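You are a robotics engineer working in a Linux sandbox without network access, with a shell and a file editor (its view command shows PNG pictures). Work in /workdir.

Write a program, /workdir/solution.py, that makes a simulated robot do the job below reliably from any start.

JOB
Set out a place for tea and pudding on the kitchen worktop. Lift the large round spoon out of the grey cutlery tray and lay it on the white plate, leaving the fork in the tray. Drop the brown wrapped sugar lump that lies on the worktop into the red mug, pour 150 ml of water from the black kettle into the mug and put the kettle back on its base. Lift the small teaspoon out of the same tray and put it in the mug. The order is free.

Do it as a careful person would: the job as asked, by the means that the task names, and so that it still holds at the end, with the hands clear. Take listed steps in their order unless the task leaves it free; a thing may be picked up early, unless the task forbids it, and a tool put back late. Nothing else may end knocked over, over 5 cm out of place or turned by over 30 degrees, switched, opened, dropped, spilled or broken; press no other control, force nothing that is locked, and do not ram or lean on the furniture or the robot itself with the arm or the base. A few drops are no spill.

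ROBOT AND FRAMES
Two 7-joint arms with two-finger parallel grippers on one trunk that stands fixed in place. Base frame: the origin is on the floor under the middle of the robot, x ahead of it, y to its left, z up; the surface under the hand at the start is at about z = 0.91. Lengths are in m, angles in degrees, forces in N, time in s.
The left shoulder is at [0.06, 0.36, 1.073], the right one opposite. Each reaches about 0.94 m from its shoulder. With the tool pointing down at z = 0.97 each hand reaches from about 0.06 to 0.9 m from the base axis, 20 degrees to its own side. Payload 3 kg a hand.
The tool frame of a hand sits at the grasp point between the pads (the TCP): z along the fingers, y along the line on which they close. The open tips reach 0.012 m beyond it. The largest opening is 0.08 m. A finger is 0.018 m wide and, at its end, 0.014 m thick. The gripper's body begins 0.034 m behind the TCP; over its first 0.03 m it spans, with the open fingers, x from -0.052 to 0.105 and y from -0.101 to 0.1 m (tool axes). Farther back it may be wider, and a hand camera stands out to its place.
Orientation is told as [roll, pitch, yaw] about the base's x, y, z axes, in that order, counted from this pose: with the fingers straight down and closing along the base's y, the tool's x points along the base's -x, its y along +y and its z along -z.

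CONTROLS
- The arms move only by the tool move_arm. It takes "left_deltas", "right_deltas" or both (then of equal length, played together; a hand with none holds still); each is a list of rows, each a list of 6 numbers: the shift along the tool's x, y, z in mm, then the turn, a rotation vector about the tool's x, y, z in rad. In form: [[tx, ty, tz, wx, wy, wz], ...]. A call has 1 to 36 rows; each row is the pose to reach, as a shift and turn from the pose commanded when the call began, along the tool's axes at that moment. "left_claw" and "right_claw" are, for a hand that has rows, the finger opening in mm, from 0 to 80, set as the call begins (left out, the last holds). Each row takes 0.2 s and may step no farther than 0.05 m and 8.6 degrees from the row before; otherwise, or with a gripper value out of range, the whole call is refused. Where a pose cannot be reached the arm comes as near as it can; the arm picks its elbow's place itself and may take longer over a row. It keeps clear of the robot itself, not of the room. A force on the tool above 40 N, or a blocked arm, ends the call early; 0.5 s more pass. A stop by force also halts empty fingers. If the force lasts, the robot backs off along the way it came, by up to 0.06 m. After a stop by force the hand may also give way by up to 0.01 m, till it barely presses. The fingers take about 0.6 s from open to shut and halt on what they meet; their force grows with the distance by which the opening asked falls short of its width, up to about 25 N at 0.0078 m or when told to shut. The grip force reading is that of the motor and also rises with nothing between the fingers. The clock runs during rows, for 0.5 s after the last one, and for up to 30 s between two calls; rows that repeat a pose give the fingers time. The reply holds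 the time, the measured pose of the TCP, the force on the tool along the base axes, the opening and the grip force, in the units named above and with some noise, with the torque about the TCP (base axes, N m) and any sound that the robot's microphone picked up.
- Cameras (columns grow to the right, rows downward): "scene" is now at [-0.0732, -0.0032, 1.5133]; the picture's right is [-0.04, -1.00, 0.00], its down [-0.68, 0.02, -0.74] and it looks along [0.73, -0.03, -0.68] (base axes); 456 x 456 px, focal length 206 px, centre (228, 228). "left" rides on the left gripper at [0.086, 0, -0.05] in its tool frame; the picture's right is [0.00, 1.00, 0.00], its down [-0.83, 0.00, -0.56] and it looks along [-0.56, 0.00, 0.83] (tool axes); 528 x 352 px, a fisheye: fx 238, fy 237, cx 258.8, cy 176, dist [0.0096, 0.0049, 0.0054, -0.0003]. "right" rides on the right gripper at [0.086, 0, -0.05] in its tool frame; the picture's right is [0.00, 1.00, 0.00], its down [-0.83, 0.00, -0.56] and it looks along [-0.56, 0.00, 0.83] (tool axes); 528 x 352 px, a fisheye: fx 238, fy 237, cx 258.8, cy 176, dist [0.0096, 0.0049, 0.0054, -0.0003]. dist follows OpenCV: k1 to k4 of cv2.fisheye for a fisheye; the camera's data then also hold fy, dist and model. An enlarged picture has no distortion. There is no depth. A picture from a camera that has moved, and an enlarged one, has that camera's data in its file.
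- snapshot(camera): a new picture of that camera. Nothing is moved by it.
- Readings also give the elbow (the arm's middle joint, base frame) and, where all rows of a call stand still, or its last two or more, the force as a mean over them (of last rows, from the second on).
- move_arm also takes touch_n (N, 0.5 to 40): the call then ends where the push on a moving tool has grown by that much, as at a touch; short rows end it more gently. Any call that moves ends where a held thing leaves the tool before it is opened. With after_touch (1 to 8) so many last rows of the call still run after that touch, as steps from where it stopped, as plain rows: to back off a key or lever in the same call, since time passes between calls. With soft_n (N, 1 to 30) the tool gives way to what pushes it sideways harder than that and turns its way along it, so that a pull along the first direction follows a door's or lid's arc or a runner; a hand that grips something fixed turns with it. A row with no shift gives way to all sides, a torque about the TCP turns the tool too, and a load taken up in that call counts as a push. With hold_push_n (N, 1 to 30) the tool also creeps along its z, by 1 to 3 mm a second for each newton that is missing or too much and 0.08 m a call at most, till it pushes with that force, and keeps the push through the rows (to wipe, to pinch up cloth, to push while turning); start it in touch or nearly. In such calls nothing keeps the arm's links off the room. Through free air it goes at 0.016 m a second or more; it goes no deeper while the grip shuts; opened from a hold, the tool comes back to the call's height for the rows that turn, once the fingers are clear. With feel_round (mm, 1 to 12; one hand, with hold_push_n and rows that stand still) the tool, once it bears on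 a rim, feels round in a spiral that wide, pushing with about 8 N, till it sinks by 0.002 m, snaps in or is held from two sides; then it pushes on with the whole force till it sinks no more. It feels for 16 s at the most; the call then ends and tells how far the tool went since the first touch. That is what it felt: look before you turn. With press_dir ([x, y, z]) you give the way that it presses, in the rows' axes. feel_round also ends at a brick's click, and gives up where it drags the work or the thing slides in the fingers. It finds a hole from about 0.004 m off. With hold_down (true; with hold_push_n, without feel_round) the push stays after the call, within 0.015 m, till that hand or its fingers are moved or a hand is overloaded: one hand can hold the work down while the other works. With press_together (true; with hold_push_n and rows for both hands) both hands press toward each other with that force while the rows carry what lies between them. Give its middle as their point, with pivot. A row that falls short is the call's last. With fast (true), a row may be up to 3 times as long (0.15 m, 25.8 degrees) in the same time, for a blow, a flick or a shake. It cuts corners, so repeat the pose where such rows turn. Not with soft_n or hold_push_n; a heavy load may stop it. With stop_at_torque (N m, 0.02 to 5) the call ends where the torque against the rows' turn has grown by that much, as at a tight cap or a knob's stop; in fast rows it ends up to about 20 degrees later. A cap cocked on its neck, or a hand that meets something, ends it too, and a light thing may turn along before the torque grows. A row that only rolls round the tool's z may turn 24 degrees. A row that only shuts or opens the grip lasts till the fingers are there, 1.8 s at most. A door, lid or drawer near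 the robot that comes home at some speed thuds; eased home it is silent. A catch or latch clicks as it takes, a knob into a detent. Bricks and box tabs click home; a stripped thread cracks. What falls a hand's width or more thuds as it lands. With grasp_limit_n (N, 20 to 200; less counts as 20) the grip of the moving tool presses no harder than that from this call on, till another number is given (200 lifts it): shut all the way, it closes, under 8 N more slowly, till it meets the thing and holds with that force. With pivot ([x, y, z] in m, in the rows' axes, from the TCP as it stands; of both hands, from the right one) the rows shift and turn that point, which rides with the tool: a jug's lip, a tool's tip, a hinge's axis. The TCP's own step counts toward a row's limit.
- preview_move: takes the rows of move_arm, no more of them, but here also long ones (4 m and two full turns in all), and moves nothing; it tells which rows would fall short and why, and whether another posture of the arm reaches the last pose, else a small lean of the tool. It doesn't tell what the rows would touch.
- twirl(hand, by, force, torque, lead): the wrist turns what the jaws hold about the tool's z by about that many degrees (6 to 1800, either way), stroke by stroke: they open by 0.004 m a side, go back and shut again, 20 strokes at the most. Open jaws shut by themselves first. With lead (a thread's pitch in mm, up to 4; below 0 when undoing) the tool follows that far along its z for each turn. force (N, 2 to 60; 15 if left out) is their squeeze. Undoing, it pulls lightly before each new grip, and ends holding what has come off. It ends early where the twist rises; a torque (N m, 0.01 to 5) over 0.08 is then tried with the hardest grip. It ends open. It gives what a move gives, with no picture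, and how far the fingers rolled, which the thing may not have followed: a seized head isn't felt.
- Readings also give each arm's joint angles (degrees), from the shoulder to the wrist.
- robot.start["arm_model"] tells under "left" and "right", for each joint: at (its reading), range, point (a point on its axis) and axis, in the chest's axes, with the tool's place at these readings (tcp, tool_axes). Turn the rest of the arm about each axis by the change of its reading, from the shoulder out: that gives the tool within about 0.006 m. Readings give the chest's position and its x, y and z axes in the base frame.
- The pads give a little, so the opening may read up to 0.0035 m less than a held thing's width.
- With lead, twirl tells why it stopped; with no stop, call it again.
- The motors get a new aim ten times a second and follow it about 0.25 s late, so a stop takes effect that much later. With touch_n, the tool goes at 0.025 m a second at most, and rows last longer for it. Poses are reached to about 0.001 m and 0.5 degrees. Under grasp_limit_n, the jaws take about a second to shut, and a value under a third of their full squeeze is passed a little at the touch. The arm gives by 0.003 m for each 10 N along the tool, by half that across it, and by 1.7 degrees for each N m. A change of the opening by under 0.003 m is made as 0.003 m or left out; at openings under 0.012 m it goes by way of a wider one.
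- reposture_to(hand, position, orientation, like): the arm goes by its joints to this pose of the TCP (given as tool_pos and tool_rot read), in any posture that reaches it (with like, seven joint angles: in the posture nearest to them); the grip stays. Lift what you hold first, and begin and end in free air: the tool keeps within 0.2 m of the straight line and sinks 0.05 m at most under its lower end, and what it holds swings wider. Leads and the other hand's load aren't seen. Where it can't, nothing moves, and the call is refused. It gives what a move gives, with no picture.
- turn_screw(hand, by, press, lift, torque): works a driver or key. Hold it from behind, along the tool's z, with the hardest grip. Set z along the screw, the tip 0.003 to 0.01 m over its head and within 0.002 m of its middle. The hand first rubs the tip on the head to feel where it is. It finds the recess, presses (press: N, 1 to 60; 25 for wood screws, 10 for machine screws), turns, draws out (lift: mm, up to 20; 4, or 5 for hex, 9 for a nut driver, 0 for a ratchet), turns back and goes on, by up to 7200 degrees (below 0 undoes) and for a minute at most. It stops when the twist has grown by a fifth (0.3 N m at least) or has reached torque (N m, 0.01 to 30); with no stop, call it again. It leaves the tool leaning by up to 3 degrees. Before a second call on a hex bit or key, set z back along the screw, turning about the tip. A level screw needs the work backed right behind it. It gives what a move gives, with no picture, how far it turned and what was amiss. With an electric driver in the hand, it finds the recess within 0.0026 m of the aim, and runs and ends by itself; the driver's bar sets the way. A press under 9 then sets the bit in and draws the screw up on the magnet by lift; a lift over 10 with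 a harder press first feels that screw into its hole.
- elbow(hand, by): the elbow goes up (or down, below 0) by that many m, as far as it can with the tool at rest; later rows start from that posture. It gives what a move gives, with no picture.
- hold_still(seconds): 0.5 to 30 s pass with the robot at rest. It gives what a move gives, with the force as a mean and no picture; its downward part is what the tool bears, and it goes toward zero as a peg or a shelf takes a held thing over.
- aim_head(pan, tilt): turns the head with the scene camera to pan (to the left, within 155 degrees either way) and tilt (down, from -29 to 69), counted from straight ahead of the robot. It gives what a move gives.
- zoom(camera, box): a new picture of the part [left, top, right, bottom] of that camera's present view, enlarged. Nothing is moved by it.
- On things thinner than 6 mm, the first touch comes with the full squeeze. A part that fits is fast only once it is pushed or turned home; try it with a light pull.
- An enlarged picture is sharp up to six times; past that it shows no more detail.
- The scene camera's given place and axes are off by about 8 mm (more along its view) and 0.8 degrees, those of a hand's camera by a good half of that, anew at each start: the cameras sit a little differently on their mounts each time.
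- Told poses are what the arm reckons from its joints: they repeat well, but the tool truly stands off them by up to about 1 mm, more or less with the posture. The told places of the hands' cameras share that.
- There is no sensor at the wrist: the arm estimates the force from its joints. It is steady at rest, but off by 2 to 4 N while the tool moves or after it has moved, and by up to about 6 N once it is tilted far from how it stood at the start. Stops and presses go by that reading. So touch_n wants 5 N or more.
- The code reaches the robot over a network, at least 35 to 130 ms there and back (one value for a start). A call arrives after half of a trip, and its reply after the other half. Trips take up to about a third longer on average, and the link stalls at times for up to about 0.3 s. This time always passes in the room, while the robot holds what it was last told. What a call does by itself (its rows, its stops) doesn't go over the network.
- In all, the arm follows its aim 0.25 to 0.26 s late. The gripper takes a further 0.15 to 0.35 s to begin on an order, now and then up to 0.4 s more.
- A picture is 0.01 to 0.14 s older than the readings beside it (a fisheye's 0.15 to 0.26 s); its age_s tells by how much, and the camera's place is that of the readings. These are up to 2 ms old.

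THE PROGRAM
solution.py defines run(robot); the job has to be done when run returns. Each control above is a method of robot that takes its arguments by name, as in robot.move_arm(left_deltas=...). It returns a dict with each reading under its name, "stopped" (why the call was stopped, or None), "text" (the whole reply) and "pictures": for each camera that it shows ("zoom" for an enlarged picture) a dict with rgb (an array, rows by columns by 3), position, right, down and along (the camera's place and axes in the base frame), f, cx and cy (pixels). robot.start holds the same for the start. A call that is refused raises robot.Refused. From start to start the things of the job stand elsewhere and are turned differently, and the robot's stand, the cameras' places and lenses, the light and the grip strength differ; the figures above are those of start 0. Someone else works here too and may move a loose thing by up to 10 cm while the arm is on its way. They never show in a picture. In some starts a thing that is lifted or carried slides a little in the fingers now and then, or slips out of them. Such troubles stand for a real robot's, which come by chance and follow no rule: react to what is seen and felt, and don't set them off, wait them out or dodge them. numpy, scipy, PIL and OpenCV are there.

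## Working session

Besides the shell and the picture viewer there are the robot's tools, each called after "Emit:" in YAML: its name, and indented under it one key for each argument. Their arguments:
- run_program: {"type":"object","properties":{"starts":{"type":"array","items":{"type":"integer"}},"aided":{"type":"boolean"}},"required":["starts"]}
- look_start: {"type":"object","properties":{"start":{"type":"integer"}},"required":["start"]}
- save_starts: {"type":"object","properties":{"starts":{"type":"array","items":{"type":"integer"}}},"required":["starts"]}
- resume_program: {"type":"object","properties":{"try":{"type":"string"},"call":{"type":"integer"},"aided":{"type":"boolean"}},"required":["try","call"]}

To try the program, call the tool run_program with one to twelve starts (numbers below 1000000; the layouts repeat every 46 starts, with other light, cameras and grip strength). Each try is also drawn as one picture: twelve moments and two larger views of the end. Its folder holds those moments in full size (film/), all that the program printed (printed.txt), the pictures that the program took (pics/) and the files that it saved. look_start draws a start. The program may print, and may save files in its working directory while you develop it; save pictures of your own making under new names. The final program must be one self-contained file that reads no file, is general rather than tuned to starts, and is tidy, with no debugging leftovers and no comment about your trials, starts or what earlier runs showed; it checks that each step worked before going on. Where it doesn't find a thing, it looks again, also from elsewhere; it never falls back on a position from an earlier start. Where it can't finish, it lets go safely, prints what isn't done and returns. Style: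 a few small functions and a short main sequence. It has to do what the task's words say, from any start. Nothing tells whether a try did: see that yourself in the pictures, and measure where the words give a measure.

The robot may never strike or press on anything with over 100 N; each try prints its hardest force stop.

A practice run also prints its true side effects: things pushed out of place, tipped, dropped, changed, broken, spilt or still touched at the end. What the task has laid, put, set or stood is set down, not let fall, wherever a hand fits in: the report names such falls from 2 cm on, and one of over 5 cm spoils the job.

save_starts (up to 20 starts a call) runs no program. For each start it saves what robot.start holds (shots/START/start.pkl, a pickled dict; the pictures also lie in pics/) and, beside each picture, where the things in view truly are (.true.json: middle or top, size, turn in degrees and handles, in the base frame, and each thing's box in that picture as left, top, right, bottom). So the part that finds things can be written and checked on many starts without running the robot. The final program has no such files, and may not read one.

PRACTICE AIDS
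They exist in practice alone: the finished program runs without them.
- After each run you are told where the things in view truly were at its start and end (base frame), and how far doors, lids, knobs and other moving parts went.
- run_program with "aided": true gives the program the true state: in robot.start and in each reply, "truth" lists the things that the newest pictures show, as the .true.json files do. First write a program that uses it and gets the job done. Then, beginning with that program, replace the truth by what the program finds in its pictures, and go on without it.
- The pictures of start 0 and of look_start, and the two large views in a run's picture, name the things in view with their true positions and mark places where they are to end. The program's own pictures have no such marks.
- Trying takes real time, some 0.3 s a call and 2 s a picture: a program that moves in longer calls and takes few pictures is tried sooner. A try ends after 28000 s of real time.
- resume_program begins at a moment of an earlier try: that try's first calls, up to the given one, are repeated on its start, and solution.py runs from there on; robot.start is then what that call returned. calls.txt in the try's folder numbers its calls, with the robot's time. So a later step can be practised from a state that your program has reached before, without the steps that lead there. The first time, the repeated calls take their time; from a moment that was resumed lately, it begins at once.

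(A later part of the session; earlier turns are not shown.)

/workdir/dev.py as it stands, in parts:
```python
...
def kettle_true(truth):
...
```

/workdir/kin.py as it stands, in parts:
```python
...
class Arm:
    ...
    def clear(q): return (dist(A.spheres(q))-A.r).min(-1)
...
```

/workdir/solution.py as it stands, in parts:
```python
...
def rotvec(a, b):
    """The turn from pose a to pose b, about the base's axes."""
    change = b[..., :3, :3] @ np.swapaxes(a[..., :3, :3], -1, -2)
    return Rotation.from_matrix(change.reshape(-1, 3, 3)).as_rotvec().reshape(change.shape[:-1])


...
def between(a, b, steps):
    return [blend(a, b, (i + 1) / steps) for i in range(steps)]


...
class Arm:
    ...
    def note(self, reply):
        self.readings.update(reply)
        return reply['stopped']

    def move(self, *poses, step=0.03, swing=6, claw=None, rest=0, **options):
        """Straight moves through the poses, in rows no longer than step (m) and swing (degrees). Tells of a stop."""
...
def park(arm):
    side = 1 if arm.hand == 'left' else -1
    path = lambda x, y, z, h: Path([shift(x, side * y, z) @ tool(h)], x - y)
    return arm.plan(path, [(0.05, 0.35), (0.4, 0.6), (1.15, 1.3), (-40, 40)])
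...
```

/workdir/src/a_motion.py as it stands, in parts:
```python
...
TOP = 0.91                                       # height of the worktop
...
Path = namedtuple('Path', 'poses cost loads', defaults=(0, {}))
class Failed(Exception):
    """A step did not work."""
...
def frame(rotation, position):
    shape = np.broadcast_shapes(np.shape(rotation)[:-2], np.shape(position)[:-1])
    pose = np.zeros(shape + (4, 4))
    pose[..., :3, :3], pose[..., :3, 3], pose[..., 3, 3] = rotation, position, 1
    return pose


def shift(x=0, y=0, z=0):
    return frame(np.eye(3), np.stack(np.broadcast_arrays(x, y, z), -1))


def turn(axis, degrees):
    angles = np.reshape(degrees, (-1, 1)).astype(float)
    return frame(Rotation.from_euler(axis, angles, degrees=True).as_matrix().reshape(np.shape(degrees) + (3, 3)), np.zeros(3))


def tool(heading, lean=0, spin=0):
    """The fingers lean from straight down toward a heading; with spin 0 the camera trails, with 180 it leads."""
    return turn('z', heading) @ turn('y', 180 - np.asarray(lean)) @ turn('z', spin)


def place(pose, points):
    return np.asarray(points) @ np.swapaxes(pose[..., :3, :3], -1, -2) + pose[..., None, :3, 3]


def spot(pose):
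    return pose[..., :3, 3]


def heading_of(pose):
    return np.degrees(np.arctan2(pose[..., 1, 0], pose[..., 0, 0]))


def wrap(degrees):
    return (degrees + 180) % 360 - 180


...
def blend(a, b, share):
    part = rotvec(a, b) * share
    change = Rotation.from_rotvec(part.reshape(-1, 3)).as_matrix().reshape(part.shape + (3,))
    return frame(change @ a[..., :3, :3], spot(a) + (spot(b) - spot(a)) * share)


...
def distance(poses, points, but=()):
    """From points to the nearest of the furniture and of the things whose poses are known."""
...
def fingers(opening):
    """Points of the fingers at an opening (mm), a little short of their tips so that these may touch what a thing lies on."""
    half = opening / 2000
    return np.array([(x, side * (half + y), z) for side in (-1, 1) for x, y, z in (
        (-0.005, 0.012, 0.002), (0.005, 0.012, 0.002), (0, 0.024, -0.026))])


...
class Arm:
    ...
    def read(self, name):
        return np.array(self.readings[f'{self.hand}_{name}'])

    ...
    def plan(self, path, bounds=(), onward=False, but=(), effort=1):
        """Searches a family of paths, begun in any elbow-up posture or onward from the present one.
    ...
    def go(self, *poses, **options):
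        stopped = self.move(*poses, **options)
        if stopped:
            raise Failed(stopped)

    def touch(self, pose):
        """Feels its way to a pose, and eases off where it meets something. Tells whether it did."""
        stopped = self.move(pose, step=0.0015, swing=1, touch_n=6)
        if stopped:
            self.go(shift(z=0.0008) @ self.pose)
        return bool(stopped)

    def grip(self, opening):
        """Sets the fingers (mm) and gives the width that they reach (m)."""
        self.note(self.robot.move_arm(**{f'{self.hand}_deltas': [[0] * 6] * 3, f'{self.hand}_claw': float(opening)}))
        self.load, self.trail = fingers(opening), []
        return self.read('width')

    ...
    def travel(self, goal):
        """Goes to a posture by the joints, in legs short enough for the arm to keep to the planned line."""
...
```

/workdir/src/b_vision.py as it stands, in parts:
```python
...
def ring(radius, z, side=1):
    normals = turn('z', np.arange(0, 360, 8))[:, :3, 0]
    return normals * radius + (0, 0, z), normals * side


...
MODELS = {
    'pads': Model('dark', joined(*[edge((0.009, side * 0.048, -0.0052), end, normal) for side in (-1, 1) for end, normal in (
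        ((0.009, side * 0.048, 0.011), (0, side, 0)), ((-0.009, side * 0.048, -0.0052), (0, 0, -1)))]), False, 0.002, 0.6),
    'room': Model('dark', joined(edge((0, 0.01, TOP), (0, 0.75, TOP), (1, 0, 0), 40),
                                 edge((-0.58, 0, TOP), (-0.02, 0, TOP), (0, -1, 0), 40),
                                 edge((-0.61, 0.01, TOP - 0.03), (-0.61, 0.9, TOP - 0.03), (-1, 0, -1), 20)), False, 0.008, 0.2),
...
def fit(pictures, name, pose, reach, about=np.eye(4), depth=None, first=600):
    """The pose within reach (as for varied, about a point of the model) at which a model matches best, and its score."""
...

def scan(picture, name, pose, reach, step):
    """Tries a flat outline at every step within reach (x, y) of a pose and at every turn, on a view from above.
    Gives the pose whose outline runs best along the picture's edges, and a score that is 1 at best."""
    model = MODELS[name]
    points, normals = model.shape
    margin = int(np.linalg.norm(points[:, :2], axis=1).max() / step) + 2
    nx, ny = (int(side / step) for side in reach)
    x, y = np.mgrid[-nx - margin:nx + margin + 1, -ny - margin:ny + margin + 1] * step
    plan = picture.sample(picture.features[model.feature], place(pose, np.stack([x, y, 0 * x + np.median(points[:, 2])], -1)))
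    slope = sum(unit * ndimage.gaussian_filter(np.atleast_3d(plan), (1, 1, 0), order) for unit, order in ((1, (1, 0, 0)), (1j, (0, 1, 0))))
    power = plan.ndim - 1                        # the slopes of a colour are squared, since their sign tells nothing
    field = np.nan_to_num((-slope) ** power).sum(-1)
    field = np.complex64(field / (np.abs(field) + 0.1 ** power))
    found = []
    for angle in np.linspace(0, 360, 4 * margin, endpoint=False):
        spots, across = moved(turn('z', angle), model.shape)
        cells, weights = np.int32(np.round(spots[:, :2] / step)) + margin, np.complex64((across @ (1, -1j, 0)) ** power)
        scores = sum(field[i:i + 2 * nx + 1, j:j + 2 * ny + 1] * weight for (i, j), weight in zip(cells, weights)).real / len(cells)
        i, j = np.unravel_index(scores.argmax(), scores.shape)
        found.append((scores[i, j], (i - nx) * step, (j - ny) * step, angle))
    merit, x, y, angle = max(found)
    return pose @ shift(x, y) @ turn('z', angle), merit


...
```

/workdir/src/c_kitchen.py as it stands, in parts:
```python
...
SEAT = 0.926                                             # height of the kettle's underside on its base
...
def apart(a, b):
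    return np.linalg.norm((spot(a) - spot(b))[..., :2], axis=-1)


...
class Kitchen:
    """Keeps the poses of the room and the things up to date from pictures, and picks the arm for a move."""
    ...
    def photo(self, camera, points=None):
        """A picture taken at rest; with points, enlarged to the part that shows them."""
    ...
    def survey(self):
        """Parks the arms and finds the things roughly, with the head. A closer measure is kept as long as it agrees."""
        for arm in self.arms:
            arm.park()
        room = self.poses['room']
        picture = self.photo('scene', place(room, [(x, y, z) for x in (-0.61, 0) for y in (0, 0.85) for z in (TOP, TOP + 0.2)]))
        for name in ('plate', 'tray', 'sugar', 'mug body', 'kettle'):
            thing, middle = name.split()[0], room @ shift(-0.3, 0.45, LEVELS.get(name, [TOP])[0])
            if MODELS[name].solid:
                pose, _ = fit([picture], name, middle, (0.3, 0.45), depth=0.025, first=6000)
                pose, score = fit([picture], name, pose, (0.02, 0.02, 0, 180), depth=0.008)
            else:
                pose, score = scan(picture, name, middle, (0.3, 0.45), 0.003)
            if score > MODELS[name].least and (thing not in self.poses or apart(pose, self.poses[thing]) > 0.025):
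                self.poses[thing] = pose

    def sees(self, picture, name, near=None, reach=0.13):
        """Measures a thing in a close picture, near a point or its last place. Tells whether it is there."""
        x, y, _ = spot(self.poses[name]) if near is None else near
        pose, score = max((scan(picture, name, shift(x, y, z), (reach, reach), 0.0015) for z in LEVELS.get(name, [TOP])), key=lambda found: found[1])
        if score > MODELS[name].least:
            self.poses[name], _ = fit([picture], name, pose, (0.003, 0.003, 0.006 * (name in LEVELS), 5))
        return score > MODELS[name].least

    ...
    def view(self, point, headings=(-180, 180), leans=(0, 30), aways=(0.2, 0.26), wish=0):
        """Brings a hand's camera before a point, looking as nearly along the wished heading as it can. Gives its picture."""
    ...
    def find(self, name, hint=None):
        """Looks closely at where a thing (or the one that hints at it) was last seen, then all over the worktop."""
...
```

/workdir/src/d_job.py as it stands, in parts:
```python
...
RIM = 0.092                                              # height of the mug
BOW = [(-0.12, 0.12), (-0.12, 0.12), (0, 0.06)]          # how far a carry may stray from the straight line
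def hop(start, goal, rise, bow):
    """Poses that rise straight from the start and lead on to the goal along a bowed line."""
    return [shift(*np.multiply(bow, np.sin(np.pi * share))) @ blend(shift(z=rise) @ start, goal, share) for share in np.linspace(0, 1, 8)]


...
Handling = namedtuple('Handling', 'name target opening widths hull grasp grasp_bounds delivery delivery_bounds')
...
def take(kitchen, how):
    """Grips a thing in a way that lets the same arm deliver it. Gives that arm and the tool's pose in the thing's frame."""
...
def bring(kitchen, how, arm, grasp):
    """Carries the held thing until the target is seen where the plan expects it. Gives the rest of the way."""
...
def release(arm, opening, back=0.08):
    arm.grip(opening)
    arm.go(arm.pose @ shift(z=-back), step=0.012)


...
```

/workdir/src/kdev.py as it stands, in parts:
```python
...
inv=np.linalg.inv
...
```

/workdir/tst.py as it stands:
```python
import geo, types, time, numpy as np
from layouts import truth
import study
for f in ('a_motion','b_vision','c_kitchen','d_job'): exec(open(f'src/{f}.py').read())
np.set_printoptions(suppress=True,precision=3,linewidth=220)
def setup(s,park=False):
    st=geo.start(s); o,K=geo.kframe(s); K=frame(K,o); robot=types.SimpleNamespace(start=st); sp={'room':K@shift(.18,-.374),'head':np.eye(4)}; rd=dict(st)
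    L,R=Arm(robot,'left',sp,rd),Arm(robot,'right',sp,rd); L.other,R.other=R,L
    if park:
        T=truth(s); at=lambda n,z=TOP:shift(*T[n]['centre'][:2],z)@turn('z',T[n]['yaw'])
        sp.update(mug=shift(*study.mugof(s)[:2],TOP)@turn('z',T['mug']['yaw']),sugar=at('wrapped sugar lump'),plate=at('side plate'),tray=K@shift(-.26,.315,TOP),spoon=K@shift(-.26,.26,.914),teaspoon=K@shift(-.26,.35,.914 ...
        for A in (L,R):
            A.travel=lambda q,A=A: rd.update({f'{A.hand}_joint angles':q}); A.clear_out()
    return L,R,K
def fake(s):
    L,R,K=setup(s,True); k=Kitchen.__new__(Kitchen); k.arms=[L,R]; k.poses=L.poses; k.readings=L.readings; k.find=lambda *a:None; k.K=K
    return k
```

```bash
cd /workdir; python3 - <<'E'
s=open('src/b_vision.py').read()
s=s.replace('''def scan(picture''','''def fit_turned(pictures, name, pose, reach, depth):
    """As fit, for a solid that may be turned any way about its upright."""
    return max((fit(pictures, name, pose @ turn('z', angle), (reach, reach, 0, 15), depth=depth, first=200)
                for angle in range(0, 360, 30)), key=lambda found: found[1])


def scan(picture''')
open('src/b_vision.py','w').write(s)
s=open('src/c_kitchen.py').read()
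s=s.replace("pose, score = fit([picture], name, pose, (0.02, 0.02, 0, 180), depth=0.008)","pose, score = fit_turned([picture], name, pose, 0.02, 0.008)")
open('src/c_kitchen.py','w').write(s)
s=open('src/d_job.py').read()
s+='''

# ---------------------------------------------------------------- the mug

def move_mug(kitchen, goal):
    """Pinches the mug by its rim and carries it, just clear of the worktop, to a pose."""
    def grasp(azimuth, lean, flip):
        pose = turn('z', azimuth) @ shift(0.037, 0, RIM - 0.008) @ tool(90 * np.sign(flip), lean)
        return pose, (lean / 80) ** 2

    def delivery(start, grasp, *bow):
        return hop(start, shift(z=0.006) @ goal @ grasp, 0.006, [*bow, 0 * bow[0]]), [goal @ grasp]

    hull = np.concatenate([ring(0.039, 0.012)[0][::5], [(0.078, 0, 0.03)]])
    how = Handling('mug', None, 30, (0.001, 0.012), hull, grasp, [(45, 315), (-30, 30), (-1, 1)], delivery, BOW[:2])
    kitchen.find('mug')
    arm, held = take(kitchen, how)
    arm.touch(shift(z=-0.002) @ bring(kitchen, how, arm, held)[0])
    release(arm, 30, 0.1)
    if not kitchen.sees(kitchen.photo(arm.hand), 'mug', spot(goal)) or apart(kitchen.poses['mug'], goal) > 0.02:
        raise Failed('the mug is not where it was put')


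def handy_place(kitchen):
    """A free place for the mug near the front of the worktop, between the two arms."""
    room = kitchen.poses['room']
    x, y = np.mgrid[-0.55:-0.38:0.005, 0.1:0.4:0.005].reshape(2, -1)
    places = frame(kitchen.poses['mug'][:3, :3], spot(room @ shift(x, y, TOP)))
    free = distance(kitchen.poses, place(places, [(0, 0, 0.01), (0.04, 0, 0.01)]), ['worktop', 'mug']).min(1)
    return places[np.argmax(5 * np.minimum(free, 0.07) - np.hypot(x + 0.5, y - 0.3))]
'''
open('src/d_job.py','w').write(s)
E
cat > src/e_kettle.py <<'E'


# ---------------------------------------------------------------- the kettle

LIP = np.array([-0.06, 0, 0.196])                # where the water leaves; the kettle's x points to its handle
HULL = np.concatenate([ring(radius, z)[0][::5] for radius, z in ((0.076, 0), (0.074, 0.075), (0.071, 0.15), (0.052, 0.208))]
                      + [[(-0.009, 0, 0.242), (0.056, -0.098, 0.022)]])
VOLUME = 150                                     # ml


def pinch(lean, aside, dip, flip):
    """The tool's pose on the upper bend of the handle."""
    bend = shift(0.079, 0, 0.16) @ tool(180, lean) @ shift(z=-0.033)
    return bend @ turn('x', aside) @ turn('y', dip) @ turn('z', 180 * (flip > 0)) @ shift(z=-0.003)


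def cage(aside, height=0.124, lean=87):
    """The tool's pose with the fingers shut round the handle's bar."""
    return shift(0.1165, 0, height) @ tool(180 - aside, lean, 180) @ shift(z=0.021)


def pouring(mug, heading, tilt, aside=0):
    """The kettle's pose with its lip over the mug, or to the side of that."""
    back, up = np.interp(tilt, [45, 70], [0.06, 0.015]), np.interp(tilt, [45, 70, 85], [0.13, 0.06, 0.035])
    return shift(*spot(mug)) @ turn('z', heading) @ shift(back, aside, RIM + up) @ turn('y', -tilt) @ shift(*-LIP)


def swing(stand, over, bow):
    """The kettle's poses from above its stand to a tilted pose; it tilts late."""
    raised = shift(z=0.05) @ stand
    start, end = (spot(pose @ shift(*LIP)) for pose in (raised, over))
    change = wrap(heading_of(over) - heading_of(stand))
    return [frame(np.eye(3), start + (end - start) * share + np.stack(bow, -1) * np.sin(np.pi * share))
            @ turn('z', heading_of(stand) + change * share) @ turn('y', -45 * share ** 2) @ shift(*-LIP) for share in np.linspace(0, 1, 10)]


def pour_path(poses, stand, aside, heading, side, *bow):
    """The tool's whole way from the kettle's handle to a full pour."""
    hanging, tipped = cage(aside, 0.15, 91), cage(aside, 0.145, 83)
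    way = [stand @ cage(aside) @ shift(z=-0.07), stand @ cage(aside)]
    way += [pose @ hanging for pose in swing(stand, pouring(poses['mug'], heading, 45), bow)]
    way += [pouring(poses['mug'], heading, tilt, 0.07 * np.sign(side) * out) @ tipped
            for tilt, out in ((57, 1), (70, 0), (80, 1), (90, 0), (103, 0), (95, 1))]
    return Path(way, 0, {0: fingers(60), 2: place(inv(hanging), HULL)})


POUR_BOUNDS = [(-37, 37), (0, 240), (-1, 1), (-0.15, 0.05), (-0.1, 0.1), (0, 0.06)]


def azimuth(poses):
    """Where the handle points, counted from the back wall round by the front."""
    return (heading_of(poses['kettle']) - heading_of(poses['room'])) % 360


def on_base(poses, azimuth):
    return shift(*spot(poses['base'])) @ turn('z', heading_of(poses['room']) + azimuth)


def find_kettle(kitchen):
    """Measures the standing kettle from two sides."""
    pose = kitchen.poses['kettle']
    pictures = [kitchen.view(spot(pose) + (0, 0, 0.13), sorted((0, 2 * wish)), (65, 85), (0.25, 0.32), wish) for wish in (-35, 35)]
    pose, _ = fit_turned(pictures, 'kettle', frame(turn('z', heading_of(pose))[:3, :3], (*spot(pose)[:2], SEAT)), 0.04, 0.012)
    pose, _ = fit(pictures, 'kettle', pose, (0.008, 0.008, 0.008, 6), depth=0.006)
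    pose, score = fit(pictures, 'kettle', pose, (0.003, 0.003, 0.004, 3))
    if score < MODELS['kettle'].least:
        raise Failed('the kettle is not seen')
    kitchen.poses['kettle'] = pose


def stroke(kitchen, by):
    """Pinches the handle and turns the kettle on its base by up to that much, centring it on the way."""
    poses = kitchen.poses

    def path(part, *values):
        goal = on_base(poses, azimuth(poses) + part)
        turning = [blend(poses['kettle'], goal, share) @ pinch(*values) for share in np.linspace(0, 1, 9)]
        return Path([turning[0] @ shift(z=-0.06), *turning, turning[-1] @ shift(z=-0.05)],
                    np.abs(by - part) / 300 + (values[1] / 150) ** 2 + (values[2] / 100) ** 2, {0: fingers(48)})

    bounds = [sorted((np.clip(by, -15, 15), np.clip(by, -110, 110))), (15, 75), (-65, 65), (-25, 25), (-1, 1)]
    merit, values, q, arm = kitchen.choose(path, bounds, but=['kettle handle'], effort=2)
    if merit < 0:
        raise Failed('no arm can turn the kettle')
    _, start, *turning, away = path(*values).poses
    arm.travel(q)
    arm.grip(48)
    kitchen.photo(arm.hand)
    arm.go(start, step=0.008, touch_n=12)
    if not 0.015 < arm.grip(0) < 0.035:
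        raise Failed('the fingers missed the handle')
    arm.go(*turning, step=0.008, swing=4)
    poses['kettle'] = on_base(poses, azimuth(poses) + values[0])
    release(arm, 48, 0.05)


def in_hand(arm, picture, grasp):
    """The tool's pose in the frame of the kettle, which slides and rocks in the fingers."""
    pose, bar = arm.pose @ inv(grasp), shift(0.1165, 0, 0.145)
    for reach, depth in (((0.005, 0.005, 0.03, 8, 8, 8), 0.012), ((0.003, 0.003, 0.008, 4, 4, 4), 0.005), ((0.002, 0.002, 0.003, 2, 2, 2), 0.002)):
        pose, score = fit([picture], 'kettle', pose, reach, bar, depth)
    return inv(pose) @ arm.pose


def lift_kettle(kitchen):
    """Turns the handle to where an arm can lift the kettle and pour, and lifts it. Gives the arm, its grasp and the plan's values."""
    poses = kitchen.poses
    merit, values, *_ = kitchen.choose(lambda turned, *values: pour_path(poses, on_base(poses, turned), *values),
                                       [(90, 300)] + POUR_BOUNDS, but=['kettle'], effort=3)
    if merit < 0:
        raise Failed('no arm can pour')
    while abs(values[0] - azimuth(poses)) > 5:
        stroke(kitchen, values[0] - azimuth(poses))
    find_kettle(kitchen)
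    merit, values, q, arm = kitchen.choose(lambda *values: pour_path(poses, poses['kettle'], *values), POUR_BOUNDS, but=['kettle'], effort=2)
    if merit < 0:
        raise Failed('no arm can lift the kettle')
    arm.travel(q)
    arm.grip(60)
    kitchen.photo(arm.hand)
    arm.go(poses['kettle'] @ cage(values[0]), step=0.008, touch_n=12)
    arm.grip(0)
    arm.go(shift(z=0.07) @ arm.pose, step=0.005)
    return arm, in_hand(arm, kitchen.photo(arm.hand), cage(values[0], 0.148, 91)), values
E
sed -i "s/('a_motion','b_vision','c_kitchen','d_job')/('a_motion','b_vision','c_kitchen','d_job','e_kettle')/" tst.py
cat > plantest.py <<'E'
from tst import *
import sys
class Done(Exception): pass
def test(s,step):
    k=fake(s); h=handy_place(k); out=[]
    def choose(path,bounds,**o):
        t=time.time(); P=[a.plan(path,bounds,**o) for a in k.arms]; b=max(P,key=lambda p:p[0])
        print(s,name,'L %.2f R %.2f'%(P[0][0],P[1][0]),b[1].round(2)[:4],'%.0fs'%(time.time()-t),end=' | ',flush=True); raise Done
    k.choose=choose
    print(spot(inv(k.K)@h)[:2],end=' ')
    for name in step:
        if name!='move': k.poses['mug']=h
        if name not in('sugar','move'): k.poses.pop('sugar',None)
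        try: {'move':lambda k:move_mug(k,h),'sugar':drop_sugar,'tea':stand_teaspoon,'pour':lift_kettle,'spoon':lay_spoon}[name](k)
        except Done: pass
    print()
for s in eval(sys.argv[2]): test(s,sys.argv[1].split(','))
E
export OMP_NUM_THREADS=1 OPENBLAS_NUM_THREADS=1; (python3 plantest.py tea,pour 'range(0,46,2)' > mine/p1.txt 2>&1 &  python3 plantest.py tea,pour 'range(1,46,2)' > mine/p2.txt 2>&1; wait); cat mine/p1.txt mine/p2.txt
```

```text
[-0.335 -0.094] 0 tea L 1.39 R 1.38 [12.34 36.57 74.96  0.03] 8s | 0 pour L 1.54 R 1.55 [147.14  -3.09 130.43  -0.92] 17s | 
[-0.32  -0.074] 2 tea L 1.39 R 1.40 [ 13.82 -62.79  83.29   0.07] 7s | 2 pour L 1.51 R 1.55 [131.22 -16.82 115.4   -0.84] 15s | 
[-0.32  -0.074] 4 tea L 1.38 R 1.40 [ 14.57 -84.24  77.95  -0.04] 6s | 4 pour L 1.50 R 1.56 [129.46 -11.07 105.46   0.27] 13s | 
[-0.32  -0.139] 6 tea L 1.32 R -0.15 [10.02 54.46 78.72  0.1 ] 6s | 6 pour L 1.54 R -0.17 [163.54 -11.19 203.07   0.09] 13s | 
[-0.34  -0.154] 8 tea L 1.39 R 1.39 [ 15.44 -37.08  73.48  -0.  ] 6s | 8 pour L 1.54 R 1.55 [151.65   1.71 125.1   -0.49] 13s | 
[-0.295 -0.134] 10 tea L 1.39 R 1.39 [11.01 50.34 82.16  0.05] 6s | 10 pour L 1.53 R 1.55 [120.14 -37.    83.42   0.52] 13s | 
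[-0.3   -0.119] 12 tea L 1.28 R 1.38 [11.7   3.7  78.63  0.04] 6s | 12 pour L 1.54 R 1.56 [133.54   1.13 107.69   0.1 ] 13s | 
[-0.355 -0.084] 14 tea L 1.39 R 1.40 [ 14.81 -68.91  78.8   -0.02] 6s | 14 pour L 1.54 R 1.56 [137.65  -5.9  114.    -0.11] 13s | 
[-0.34  -0.104] 16 tea L 1.39 R -0.09 [10.46 30.03 74.87  0.05] 6s | 16 pour L 1.54 R 1.54 [151.12 -34.72 154.31   0.56] 14s | 
[-0.32  -0.079] 18 tea L 1.39 R 1.39 [13.07 40.99 75.44  0.02] 6s | 18 pour L 1.48 R 1.55 [147.31  -1.74 125.38   0.62] 14s | 
[-0.325 -0.084] 20 tea L 1.40 R -0.05 [11.48 36.71 74.45  0.02] 6s | 20 pour L 1.54 R 1.55 [143.48  -9.57 131.16  -0.01] 14s | 
[-0.35  -0.104] 22 tea L 1.39 R 1.40 [ 14.14 -58.76  77.16   0.02] 6s | 22 pour L 1.54 R 1.56 [150.47   9.21 133.6   -0.05] 13s | 
[-0.32  -0.089] 24 tea L 1.39 R 1.39 [ 15.44 -69.5   77.52   0.01] 6s | 24 pour L 1.53 R 1.56 [142.86  -7.95 118.22   1.  ] 13s | 
[-0.32  -0.094] 26 tea L 1.40 R 1.39 [11.21 42.55 84.49  0.04] 6s | 26 pour L 1.52 R 1.55 [153.22   0.11 132.35  -0.  ] 14s | 
[-0.32  -0.089] 28 tea L 1.40 R 1.39 [11.72 43.07 74.58  0.02] 6s | 28 pour L 1.54 R 1.55 [147.74   0.09 136.84  -0.21] 14s | 
[-0.335 -0.099] 30 tea L 1.39 R -0.09 [10.43 38.79 78.52  0.04] 6s | 30 pour L 1.54 R 1.52 [145.68 -36.49 158.49   0.87] 15s | 
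[-0.32  -0.119] 32 tea L 1.39 R 1.40 [ 14.98 -54.15  76.68   0.03] 6s | 32 pour L 1.54 R 1.56 [147.58   0.82 135.55  -0.7 ] 13s | 
[-0.285 -0.114] 34 tea L 1.39 R -0.06 [12.11 50.88 75.99  0.04] 6s | 34 pour L 1.54 R 1.55 [134.04 -30.63  99.6    0.84] 14s | 
[-0.34  -0.119] 36 tea L -0.08 R 1.40 [  12.16 -112.84   70.     -0.03] 6s | 36 pour L -0.04 R 1.56 [118.52 -11.72  90.09   0.98] 13s | 
[-0.34  -0.129] 38 tea L 1.39 R 1.39 [ 14.27 -48.21  77.46   0.04] 6s | 38 pour L 1.54 R 1.55 [150.81   1.31 126.57  -0.02] 12s | 
[-0.32  -0.124] 40 tea L 1.32 R 1.39 [ 14.35 -55.68  72.92   0.05] 7s | 40 pour L 1.54 R 1.56 [129.02 -13.65 104.99   0.17] 13s | 
[-0.34  -0.114] 42 tea L 1.36 R 1.40 [12.12 21.44 70.8   0.09] 6s | 42 pour L 1.44 R 1.56 [133.75   3.17 101.03   0.58] 14s | 
[-0.35  -0.119] 44 tea L 1.39 R -0.06 [10.85 33.82 76.15  0.03] 7s | 44 pour L 1.54 R 1.55 [156.75   2.48 136.36  -0.39] 14s | 
[-0.32  -0.129] 1 tea L 1.32 R 1.39 [ 14.25 -57.41  71.92   0.06] 8s | 1 pour L 1.54 R 1.56 [132.2  -11.29 101.86   0.36] 17s | 
[-0.32  -0.074] 3 tea L 1.39 R -0.09 [10.18 41.87 74.77  0.01] 7s | 3 pour L 1.52 R 1.50 [ 90.37 -37.    65.94   0.35] 15s | 
[-0.32  -0.139] 5 tea L -0.12 R 1.40 [  17.41 -118.55   70.04    0.1 ] 6s | 5 pour L -0.09 R 1.56 [115.56  -5.13  82.69   0.99] 13s | 
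[-0.335 -0.114] 7 tea L 1.40 R -0.07 [12.74 38.88 77.47  0.03] 6s | 7 pour L 1.53 R 1.55 [159.36   4.67 135.15  -0.98] 13s | 
[-0.31  -0.094] 9 tea L -0.03 R 1.40 [ 12.24 -65.77  72.81   0.05] 6s | 9 pour L -0.03 R 1.56 [119.44  -5.07  89.02   0.48] 13s | 
[-0.32  -0.124] 11 tea L 1.39 R 1.39 [11.81 62.73 78.52  0.04] 6s | 11 pour L 1.54 R 1.55 [147.24  -0.63 127.93  -0.06] 13s | 
[-0.335 -0.104] 13 tea L 1.35 R 1.40 [ 14.76 -76.05  72.89   0.01] 6s | 13 pour L 1.29 R 1.56 [131.26  -4.77 112.18  -0.56] 13s | 
[-0.32  -0.084] 15 tea L 1.39 R 1.40 [ 14.48 -70.67  78.07   0.04] 6s | 15 pour L 1.54 R 1.56 [145.82  -0.89 129.51  -0.3 ] 13s | 
[-0.33  -0.104] 17 tea L 1.34 R 1.40 [ 14.42 -80.92  71.84  -0.03] 6s | 17 pour L 1.51 R 1.56 [119.89 -13.86  86.09   0.23] 13s | 
[-0.32  -0.079] 19 tea L 1.39 R 1.39 [12.12 42.39 75.14 -0.01] 6s | 19 pour L 1.50 R 1.55 [149.09  -2.13 135.18  -0.7 ] 14s | 
[-0.32  -0.094] 21 tea L 1.32 R 1.40 [ 14.61 -60.05  77.87   0.03] 6s | 21 pour L 1.52 R 1.56 [121.82 -20.25  90.17   0.3 ] 13s | 
[-0.315 -0.129] 23 tea L 1.39 R -0.07 [11.28 45.36 74.87  0.04] 6s | 23 pour L 1.53 R 1.55 [153.42  -7.52 127.53  -0.08] 13s | 
[-0.335 -0.104] 25 tea L 1.39 R -0.09 [11.69 61.82 71.16 -0.06] 6s | 25 pour L 1.53 R 1.54 [155.78 -32.15 121.82   0.  ] 13s | 
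[-0.32  -0.079] 27 tea L 1.32 R 1.40 [ 14.9  -64.91  75.68  -0.02] 6s | 27 pour L 1.53 R 1.56 [130.88  -8.81  97.91   0.08] 14s | 
[-0.32  -0.104] 29 tea L 1.39 R 1.40 [ 14.53 -67.29  74.17  -0.01] 6s | 29 pour L 1.54 R 1.56 [140.89  -4.37 125.97  -0.03] 14s | 
[-0.32  -0.159] 31 tea L -0.03 R 1.38 [  9.93 -13.05  78.5    0.06] 6s | 31 pour L 1.36 R 1.56 [126.84   2.87  88.66   0.99] 15s | 
[-0.295 -0.099] 33 tea L 1.39 R 1.40 [ 13.02 -60.14  74.46   0.02] 6s | 33 pour L 1.47 R 1.55 [125.49 -19.87 102.32   0.05] 13s | 
[-0.32  -0.074] 35 tea L 1.39 R 1.39 [12.54 41.93 75.28  0.04] 6s | 35 pour L 1.54 R 1.55 [143.6   -7.43 147.88  -0.77] 14s | 
[-0.28  -0.094] 37 tea L 1.39 R -0.05 [11.55 54.19 75.03 -0.02] 6s | 37 pour L 1.54 R 1.55 [146.77 -10.38 119.4    0.81] 13s | 
[-0.32  -0.109] 39 tea L 1.39 R 1.39 [10.89 40.71 81.16  0.04] 6s | 39 pour L 1.54 R 1.55 [151.81  -3.12 136.12  -0.53] 12s | 
[-0.32  -0.089] 41 tea L 1.39 R -0.06 [12.48 43.21 76.33  0.01] 6s | 41 pour L 1.54 R 1.55 [154.32   3.51 141.37  -0.05] 14s | 
[-0.31  -0.124] 43 tea L 1.39 R -0.06 [10.06 54.14 78.59 -0.  ] 6s | 43 pour L 1.54 R 1.55 [144.63 -16.86 132.11  -0.9 ] 14s | 
[-0.345 -0.184] 45 tea L -0.02 R -0.11 [ 0.82 85.22 79.4   0.04] 7s | 45 pour L 1.55 R -0.17 [206.59  33.56 233.32  -0.27] 14s | 
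```

```bash
cd /workdir; cat >> src/e_kettle.py <<'E'


def water(picture, mug):
    return None


def pour(kitchen, arm, grasp, heading, side, *bow):
    """Tilts in small steps, feels the kettle grow lighter, and reads the mug's level in between. Gives the last grasp."""
    poses = kitchen.poses

    def aim(tilt, aside=0):
        arm.go(pouring(poses['mug'], heading, tilt, aside) @ grasp, step=0.01, swing=3, rest=1)

    def weight(seconds):
        arm.note(kitchen.robot.hold_still(seconds=seconds))
        return -arm.read('mean force')[2]

    def gauge(tilt):
        aim(tilt)
        aim(tilt, 0.07 * np.sign(side))
        if not kitchen.sees(kitchen.photo(arm.hand), 'mug'):
            raise Failed('the mug is gone')
        picture = kitchen.photo(arm.hand, place(poses['mug'], ring(0.045, RIM)[0]))
        aim(tilt)
        return water(picture, fit([picture], 'mug', poses['mug'], (0.002, 0.002, 0.002))[0])

    arm.go(*[pose @ grasp for pose in swing(on_base(poses, azimuth(poses)), pouring(poses['mug'], heading, 45), bow)[1:]], step=0.02, swing=3)
    grasp = in_hand(arm, kitchen.photo(arm.hand), grasp)
    gauge(52)
    tilt, volume = 54, 0
    while volume < VOLUME - 5:
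        felt = 0
        while felt < (VOLUME - volume) * 0.3:
            tilt += np.clip((VOLUME - volume - 2 * felt) / 60, 0.4, 2.5)
            if tilt > 112:
                raise Failed('the kettle is empty')
            aim(tilt)
            before = weight(0.5)
            weight(3)
            lost = (before - weight(0.5)) * 102
            felt += lost * (lost > 3)
            seen = in_hand(arm, kitchen.photo(arm.hand), grasp)
            log('tilt', tilt, 'lost', lost)
            if np.abs(place(inv(seen) @ grasp, [LIP]) - LIP).max() > 0.004 or np.degrees(np.linalg.norm(rotvec(seen, grasp))) > 2:
                grasp = seen
                log('new grasp')
        volume += felt / 0.75
        log('GAUGE', volume, gauge(tilt - 8))
        tilt -= 1
    aim(45)
    return in_hand(arm, kitchen.photo(arm.hand), grasp)


def set_kettle_down(kitchen, arm, grasp, heading):
    poses = kitchen.poses
    over = arm.pose @ inv(grasp)

    def path(turned, *bow):
        way = swing(on_base(poses, azimuth(poses) + turned), over, bow)[::-1]
        down = shift(z=-0.075) @ way[-1] @ grasp
        return Path([pose @ grasp for pose in way] + [down, down @ shift(z=-0.07)], np.abs(turned) / 1000, {0: place(inv(grasp), HULL), 10: fingers(60)})

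    merit, values, _ = arm.plan(path, [(-30, 30)] + POUR_BOUNDS[3:], onward=True, but=['kettle'])
    arm.go(*path(*values).poses[:10], step=0.02, swing=3)
    poses['kettle'] = on_base(poses, azimuth(poses) + values[0])
    for height in (0.03, 0.015):
        grasp = in_hand(arm, kitchen.photo(arm.hand), grasp)
        arm.go(shift(z=height) @ poses['kettle'] @ grasp, step=0.005, swing=2)
    kitchen.photo(arm.hand)
    arm.go(shift(z=-0.015) @ poses['kettle'] @ grasp, step=0.003)
    release(arm, 60, 0.07)


def pour_water(kitchen):
    find_kettle(kitchen)
    kitchen.poses['base'] = kitchen.poses['kettle']
    kitchen.find('mug')
    arm, grasp, (_, heading, *values) = lift_kettle(kitchen)
    grasp = pour(kitchen, arm, grasp, heading, *values)
    set_kettle_down(kitchen, arm, grasp, heading)
    find_kettle(kitchen)
E
cat > src/f_main.py <<'E'


# ---------------------------------------------------------------- the job

def let_go(kitchen):
    """Puts what a hand holds back the way it came, and gets the hands clear."""
    for arm in kitchen.arms:
        if not arm.parked:
            if 0.001 < arm.read('width') < 0.04 and arm.trail:
                arm.move(*arm.trail[::-1], step=0.01, touch_n=10)
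            arm.grip(max(30, 1000 * arm.read('width') + 20))
            arm.move(arm.pose @ shift(z=-0.05), step=0.01, touch_n=10)


def attempt(kitchen, step, *arguments):
    """Runs a step from a fresh survey, again if it fails. Tells whether it worked."""
    for _ in range(3):
        try:
            kitchen.survey()
            step(kitchen, *arguments)
            return True
        except Failed as trouble:
            print(f'{step.__name__}: {trouble}')
            let_go(kitchen)
    print(f'not done: {step.__name__}')
    return False


def run(robot):
    kitchen = Kitchen(robot)
    attempt(kitchen, Kitchen.find, 'mug')
    home = kitchen.poses['mug']
    handy = handy_place(kitchen)
    if apart(home, handy) > 0.04:
        attempt(kitchen, move_mug, handy)
    for step in STEPS:
        attempt(kitchen, step)
    if apart(home, handy) > 0.04:
        attempt(kitchen, move_mug, home)
    for arm in kitchen.arms:
        arm.park()
E
cat > src/devtools.py <<'E'


# ================================================================ DEV ONLY
import sys, time; sys.path.insert(0,'/workdir')
import dev, geo
np.set_printoptions(suppress=True,precision=1,linewidth=220)
DEV={'T':{},'k':None,'n':0,'t0':time.time()}
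def log(*a):
    k=DEV['k']; print('[%d %.0f]'%(DEV['n'],k.readings['t'] if k else 0),*[round(float(x),3) if isinstance(x,(float,np.floating)) else x for x in a],flush=True)
class Spy:
    def __init__(s,r): s.r=r; s.start=r.start; s.Refused=r.Refused; s.up(r.start)
    def up(s,r):
        if r.get('truth'):
            DEV['last']=r['truth']
            for t in r['truth']: DEV['T'][t['name']]=t
            kk=dev.kettle_true(r['truth'])
            if kk is not None: DEV['kettle']=frame(kk[1],kk[0])
    def __getattr__(s,n):
        def f(**a):
            DEV['n']+=1
            try: r=getattr(s.r,n)(**a)
            except s.r.Refused as e: log('REFUSED',n,e,a if n!='move_arm' else ''); raise
            s.up(r)
            if r.get('stopped'): log('STOP',n,r['stopped'][:150])
            for l in r.get('text','').split('\n'):
                if 'sound' in l.lower() or 'short' in l: log('TEXT',l[:200])
            return r
        return f
def true_pose(name):
    T=DEV['T']; name=name.split()[0]
    if name=='kettle': return DEV.get('kettle')
    t=T.get({'sugar':'wrapped sugar lump','plate':'side plate','tray':'spoon tray'}.get(name,name))
    if t is None: return None
    p=shift(*t['centre'][:2],t['foot_top_z'][0])@turn('z',t['yaw'])
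    return p@shift(-.0195) if name=='mug' else p
def off(name,pose):
    g=true_pose(name)
    if g is None: return ''
    d=inv(g)@pose; return 'err %s rot %s'%(spot(d)*1000,np.degrees(rotvec(np.eye(4),d)))
def wrap_(owner,name,after):
    old=owner[name] if isinstance(owner,dict) else getattr(owner,name)
    def f(*a,**o):
        t=time.time(); r=old(*a,**o); after(r,time.time()-t,*a,**o); return r
    f.__name__=name
    if isinstance(owner,dict): owner[name]=f
    else: setattr(owner,name,f)
G=globals()
_init=Kitchen.__init__
def init(k,robot): DEV['k']=k; k.readings={'t':0}; _init(k,Spy(robot))
Kitchen.__init__=init
_scan=scan
def scan(*a): r=_scan(*a); DEV['scan']=DEV.get('scan',[])+[round(float(r[1]),2)]; return r
_fit=fit
def fit(*a,**o): r=_fit(*a,**o); DEV['fit']=round(float(r[1]),2); return r
wrap_(Kitchen,'sees',lambda r,t,k,p,n,*a,**o:log('sees',n,r,DEV.pop('scan',None),off(n,k.poses[n]) if r else ''))
wrap_(Kitchen,'survey',lambda r,t,k:log('survey',DEV.pop('scan',None),*[n+' '+(off(n,k.poses[n])[4:].split(' rot')[0] if n in k.poses else 'NONE') for n in ('plate','tray','sugar','mug','kettle')]))
wrap_(Kitchen,'choose',lambda r,t,k,path,*a,**o:log('choose',sys._getframe(2).f_code.co_name,r[3].hand,r[0],r[1].round(2).tolist(),'%.0fs'%t))
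wrap_(Arm,'grip',lambda r,t,a,o:o or log('grip',a.hand,r))
wrap_(Arm,'touch',lambda r,t,a,p:log('touch',r,'short by',(spot(a.pose)-spot(p))*1000,'z',spot(a.pose)[2]))
wrap_(G,'find_kettle',lambda r,t,k:log('kettle',DEV['fit'],off('kettle',k.poses['kettle']),'z',spot(k.poses['kettle'])[2],'base',DEV['T'].get('kettle base',{}).get('centre'),'true',spot(DEV.get('kettle',np.eye(4)))*1000))
def _ih(r,t,arm,p,g):
    k=DEV.get('kettle'); s=''
    if k is not None: s='true tilt %s'%np.degrees([np.arctan2(k[2,0],k[2,2]),np.arcsin(k[2,1])])
    log('in hand',DEV['fit'],'tcp',spot(r)*1000,'dir',np.degrees([np.arctan2(r[1,2],-r[0,2]),np.arcsin(r[2,2]),np.arcsin(r[2,1])]),off('kettle',arm.pose@inv(r)),s)
wrap_(G,'in_hand',_ih)
for _n in ('drop_sugar','lay_spoon','stand_teaspoon','move_mug','pour_water'):
    wrap_(G,_n,lambda r,t,*a,_n=_n:log('=== DONE',_n,'real %.0fs'%t))
E
cat > build.sh <<'E'
#!/bin/bash
# usage: build.sh [python list of steps | final]
cd /workdir
if [ "$1" = final ]; then cat src/[a-f]_*.py > solution.py; else cat src/[a-f]_*.py src/devtools.py > solution.py; echo "$1" >> solution.py; fi
python3 -m py_compile solution.py && wc -l solution.py
E
chmod +x build.sh; ./build.sh 'STEPS=[drop_sugar,lay_spoon,stand_teaspoon]'
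```

```text
1120 solution.py
```

Emit:
run_program:
  starts: [0,12]
  aided: true

```text
start 0: the program crashed; ended at 87 s after 29 calls; force stops 0; side effects: mug was pushed out of place; mug is still touched; picture: runs/020_start0/film.png
truly, at the start (base frame, m): spoon middle [0.6, 0.225, 0.917], turned 0.0 degrees; side plate middle [0.606, 0.036, 0.921], turned 86.0 degrees; wrapped sugar lump middle [0.443, -0.183, 0.916], turned 79.0 degrees; mug middle [0.684, -0.275, 0.956], turned 120.0 degrees; kettle middle [0.866, -0.064, 1.03], turned -78.0 degrees; teaspoon middle [0.6, 0.315, 0.917], turned 0.0 degrees; spoon tray middle [0.6, 0.28, 0.925], turned 90.0 degrees
truly, at the end (base frame, m): spoon middle [0.6, 0.225, 0.917], turned 0.0 degrees; side plate middle [0.606, 0.036, 0.921], turned 86.0 degrees; wrapped sugar lump middle [0.443, -0.183, 0.916], turned 79.0 degrees; mug middle [0.52, -0.122, 0.96], turned 129.0 degrees; kettle middle [0.866, -0.064, 1.03], turned -78.0 degrees; teaspoon middle [0.6, 0.315, 0.917], turned 0.0 degrees; cutlery drawer middle [0.648, -0.14, 0.797], slid to 0.0 (shut 0.0, open 0.42); kettle switch middle [0.78, -0.107, 0.948], turned to 0.0 degrees (shut 0.0, open 14.0); kettle base middle [0.86, -0.035, 0.921], turned -78.0 degrees; portion drawer middle [0.643, -0.14, 0.673], slid to 0.0 (shut 0.0, open 0.42); kettle lid middle [0.861, -0.039, 1.136], turned to -0.0 degrees (shut 0.0, open 82.0); spoon tray middle [0.6, 0.28, 0.925], turned 90.0 degrees; dishwasher start key middle [0.448, 0.285, 0.815], slid to -0.0 (shut 0.0, open 0.003)
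truly, parts that move: kettle switch turns from 0 (shut) to 14 (open) degrees: 0 at the start, 0 to 0 on the way, 0 at the end; kettle lid turns from 0 (shut) to 82 (open) degrees: -0 at the start, -0 to -0 on the way, -0 at the end; cutlery drawer slides from 0 (shut) to 420 (open) mm: 0 at the start, 0 to 0 on the way, 0 at the end; portion drawer slides from 0 (shut) to 420 (open) mm: 0 at the start, 0 to 0 on the way, 0 at the end; dishwasher start key slides from 0 (shut) to 3 (open) mm: -0 at the start, -0 to -0 on the way, -0 at the end
[8 15] survey [0.88, 0.65, 0.7] plate [-3.4  3.6 -0. ] tray [ -4.2 -11.3  -0. ] sugar [-3.  -0.7 -0. ] mug [11.8 11.3 -0. ] kettle 
[8 15] choose view right 1.587 [3.56, 0.0, -116.23, 0.24] 0s
[12 31] sees mug True [0.45] err [-0.8 -0.3  0. ] rot [0.  0.  0.8]
[17 41] survey [0.88, 0.63, 0.71] plate [-3.4  3.6 -0. ] tray [ -4.2 -11.3  -0. ] sugar [-3.  -0.7 -0. ] mug [-0.8 -0.3  0. ] kettle [4.5 6.9 0. ]
[17 41] choose view right 1.587 [22.65, 0.0, -89.65, 0.2] 0s
[21 58] sees mug True [0.49] err [-1.3  1.3  0. ] rot [0.  0.  0.2]
[21 58] choose take right 1.521 [312.15, -16.85, 0.58, 0.02, -0.04] 8s
[25 72] sees mug True [0.41] err [-2.2 -0.1  0. ] rot [ 0.   0.  -3.5]
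[27 79] touch False short by [-0.1 -0.2  0.4] z 0.994
[28 82] grip right 0.0061
Traceback (most recent call last):
  File "solution.py", line 1046, in run
    attempt(kitchen, move_mug, handy)
    ~~~~~~~^^^^^^^^^^^^^^^^^^^^^^^^^^
  File "solution.py", line 1031, in attempt
    step(kitchen, *arguments)
    ~~~~^^^^^^^^^^^^^^^^^^^^^
  File "solution.py", line 1095, in f
    t=time.time(); r=old(*a,**o); after(r,time.time()-t,*a,**o); return r
                     ~~~^^^^^^^^
  File "solution.py", line 794, in move_mug
    arm.touch(shift(z=-0.002) @ bring(kitchen, how, arm, held)[0])
                                ~~~~~^^^^^^^^^^^^^^^^^^^^^^^^^
  File "solution.py", line 698, in bring
    expected, picture = kitchen.poses[how.target], kitchen.photo(arm.hand)
                        ~~~~~~~~~~~~~^^^^^^^^^^^^
KeyError: None

start 12: the program crashed; ended at 5 s after 1 calls; force stops 1, the hardest at 40 N; side effects: plate cupboard door is still touched; picture: runs/020_start12/film.png
truly, at the start (base frame, m): spoon middle [0.4, 0.125, 0.917], turned 0.0 degrees; side plate middle [0.311, -0.089, 0.921], turned -8.0 degrees; wrapped sugar lump middle [0.371, -0.448, 0.916], turned 84.0 degrees; mug middle [0.418, -0.273, 0.956], turned 32.0 degrees; kettle middle [0.666, -0.164, 1.03], turned -78.0 degrees; teaspoon middle [0.4, 0.215, 0.917], turned 0.0 degrees; kettle lid middle [0.661, -0.139, 1.136], turned to -0.0 degrees (shut 0.0, open 82.0); spoon tray middle [0.4, 0.18, 0.925], turned 90.0 degrees
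truly, at the end (base frame, m): spoon middle [0.4, 0.125, 0.917], turned 0.0 degrees; side plate middle [0.311, -0.089, 0.921], turned -8.0 degrees; wrapped sugar lump middle [0.371, -0.448, 0.916], turned 84.0 degrees; mug middle [0.418, -0.273, 0.956], turned 32.0 degrees; kettle middle [0.666, -0.164, 1.03], turned -78.0 degrees; teaspoon middle [0.4, 0.215, 0.917], turned 0.0 degrees; kettle lid middle [0.661, -0.139, 1.136], turned to -0.0 degrees (shut 0.0, open 82.0); spoon tray middle [0.4, 0.18, 0.925], turned 90.0 degrees
truly, parts that move: kettle lid turns from 0 (shut) to 82 (open) degrees: -0 at the start, -0 to -0 on the way, -0 at the end
[1 0] STOP reposture_to stopped (left hand): the force on the tool passed its limit at 40 N (the readings are from after the stop); the commanded pose is now the measured one
Traceback (most recent call last):
  File "solution.py", line 1041, in run
    kitchen = Kitchen(robot)
  File "solution.py", line 1101, in init
    def init(k,robot): DEV['k']=k; k.readings={'t':0}; _init(k,Spy(robot))
                                                       ~~~~~^^^^^^^^^^^^^^
  File "solution.py", line 565, in __init__
    arm.clear_out()
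    ~~~~~~~~~~~~~^^
  File "solution.py", line 348, in clear_out
    self.travel(rest)
    ~~~~~~~~~~~^^^^^^
  File "solution.py", line 332, in travel
    raise Failed(stopped)
<run_path>.Failed: stopped (left hand): the force on the tool passed its limit at 40 N (the readings are from after the stop); the commanded pose is now the measured one
```

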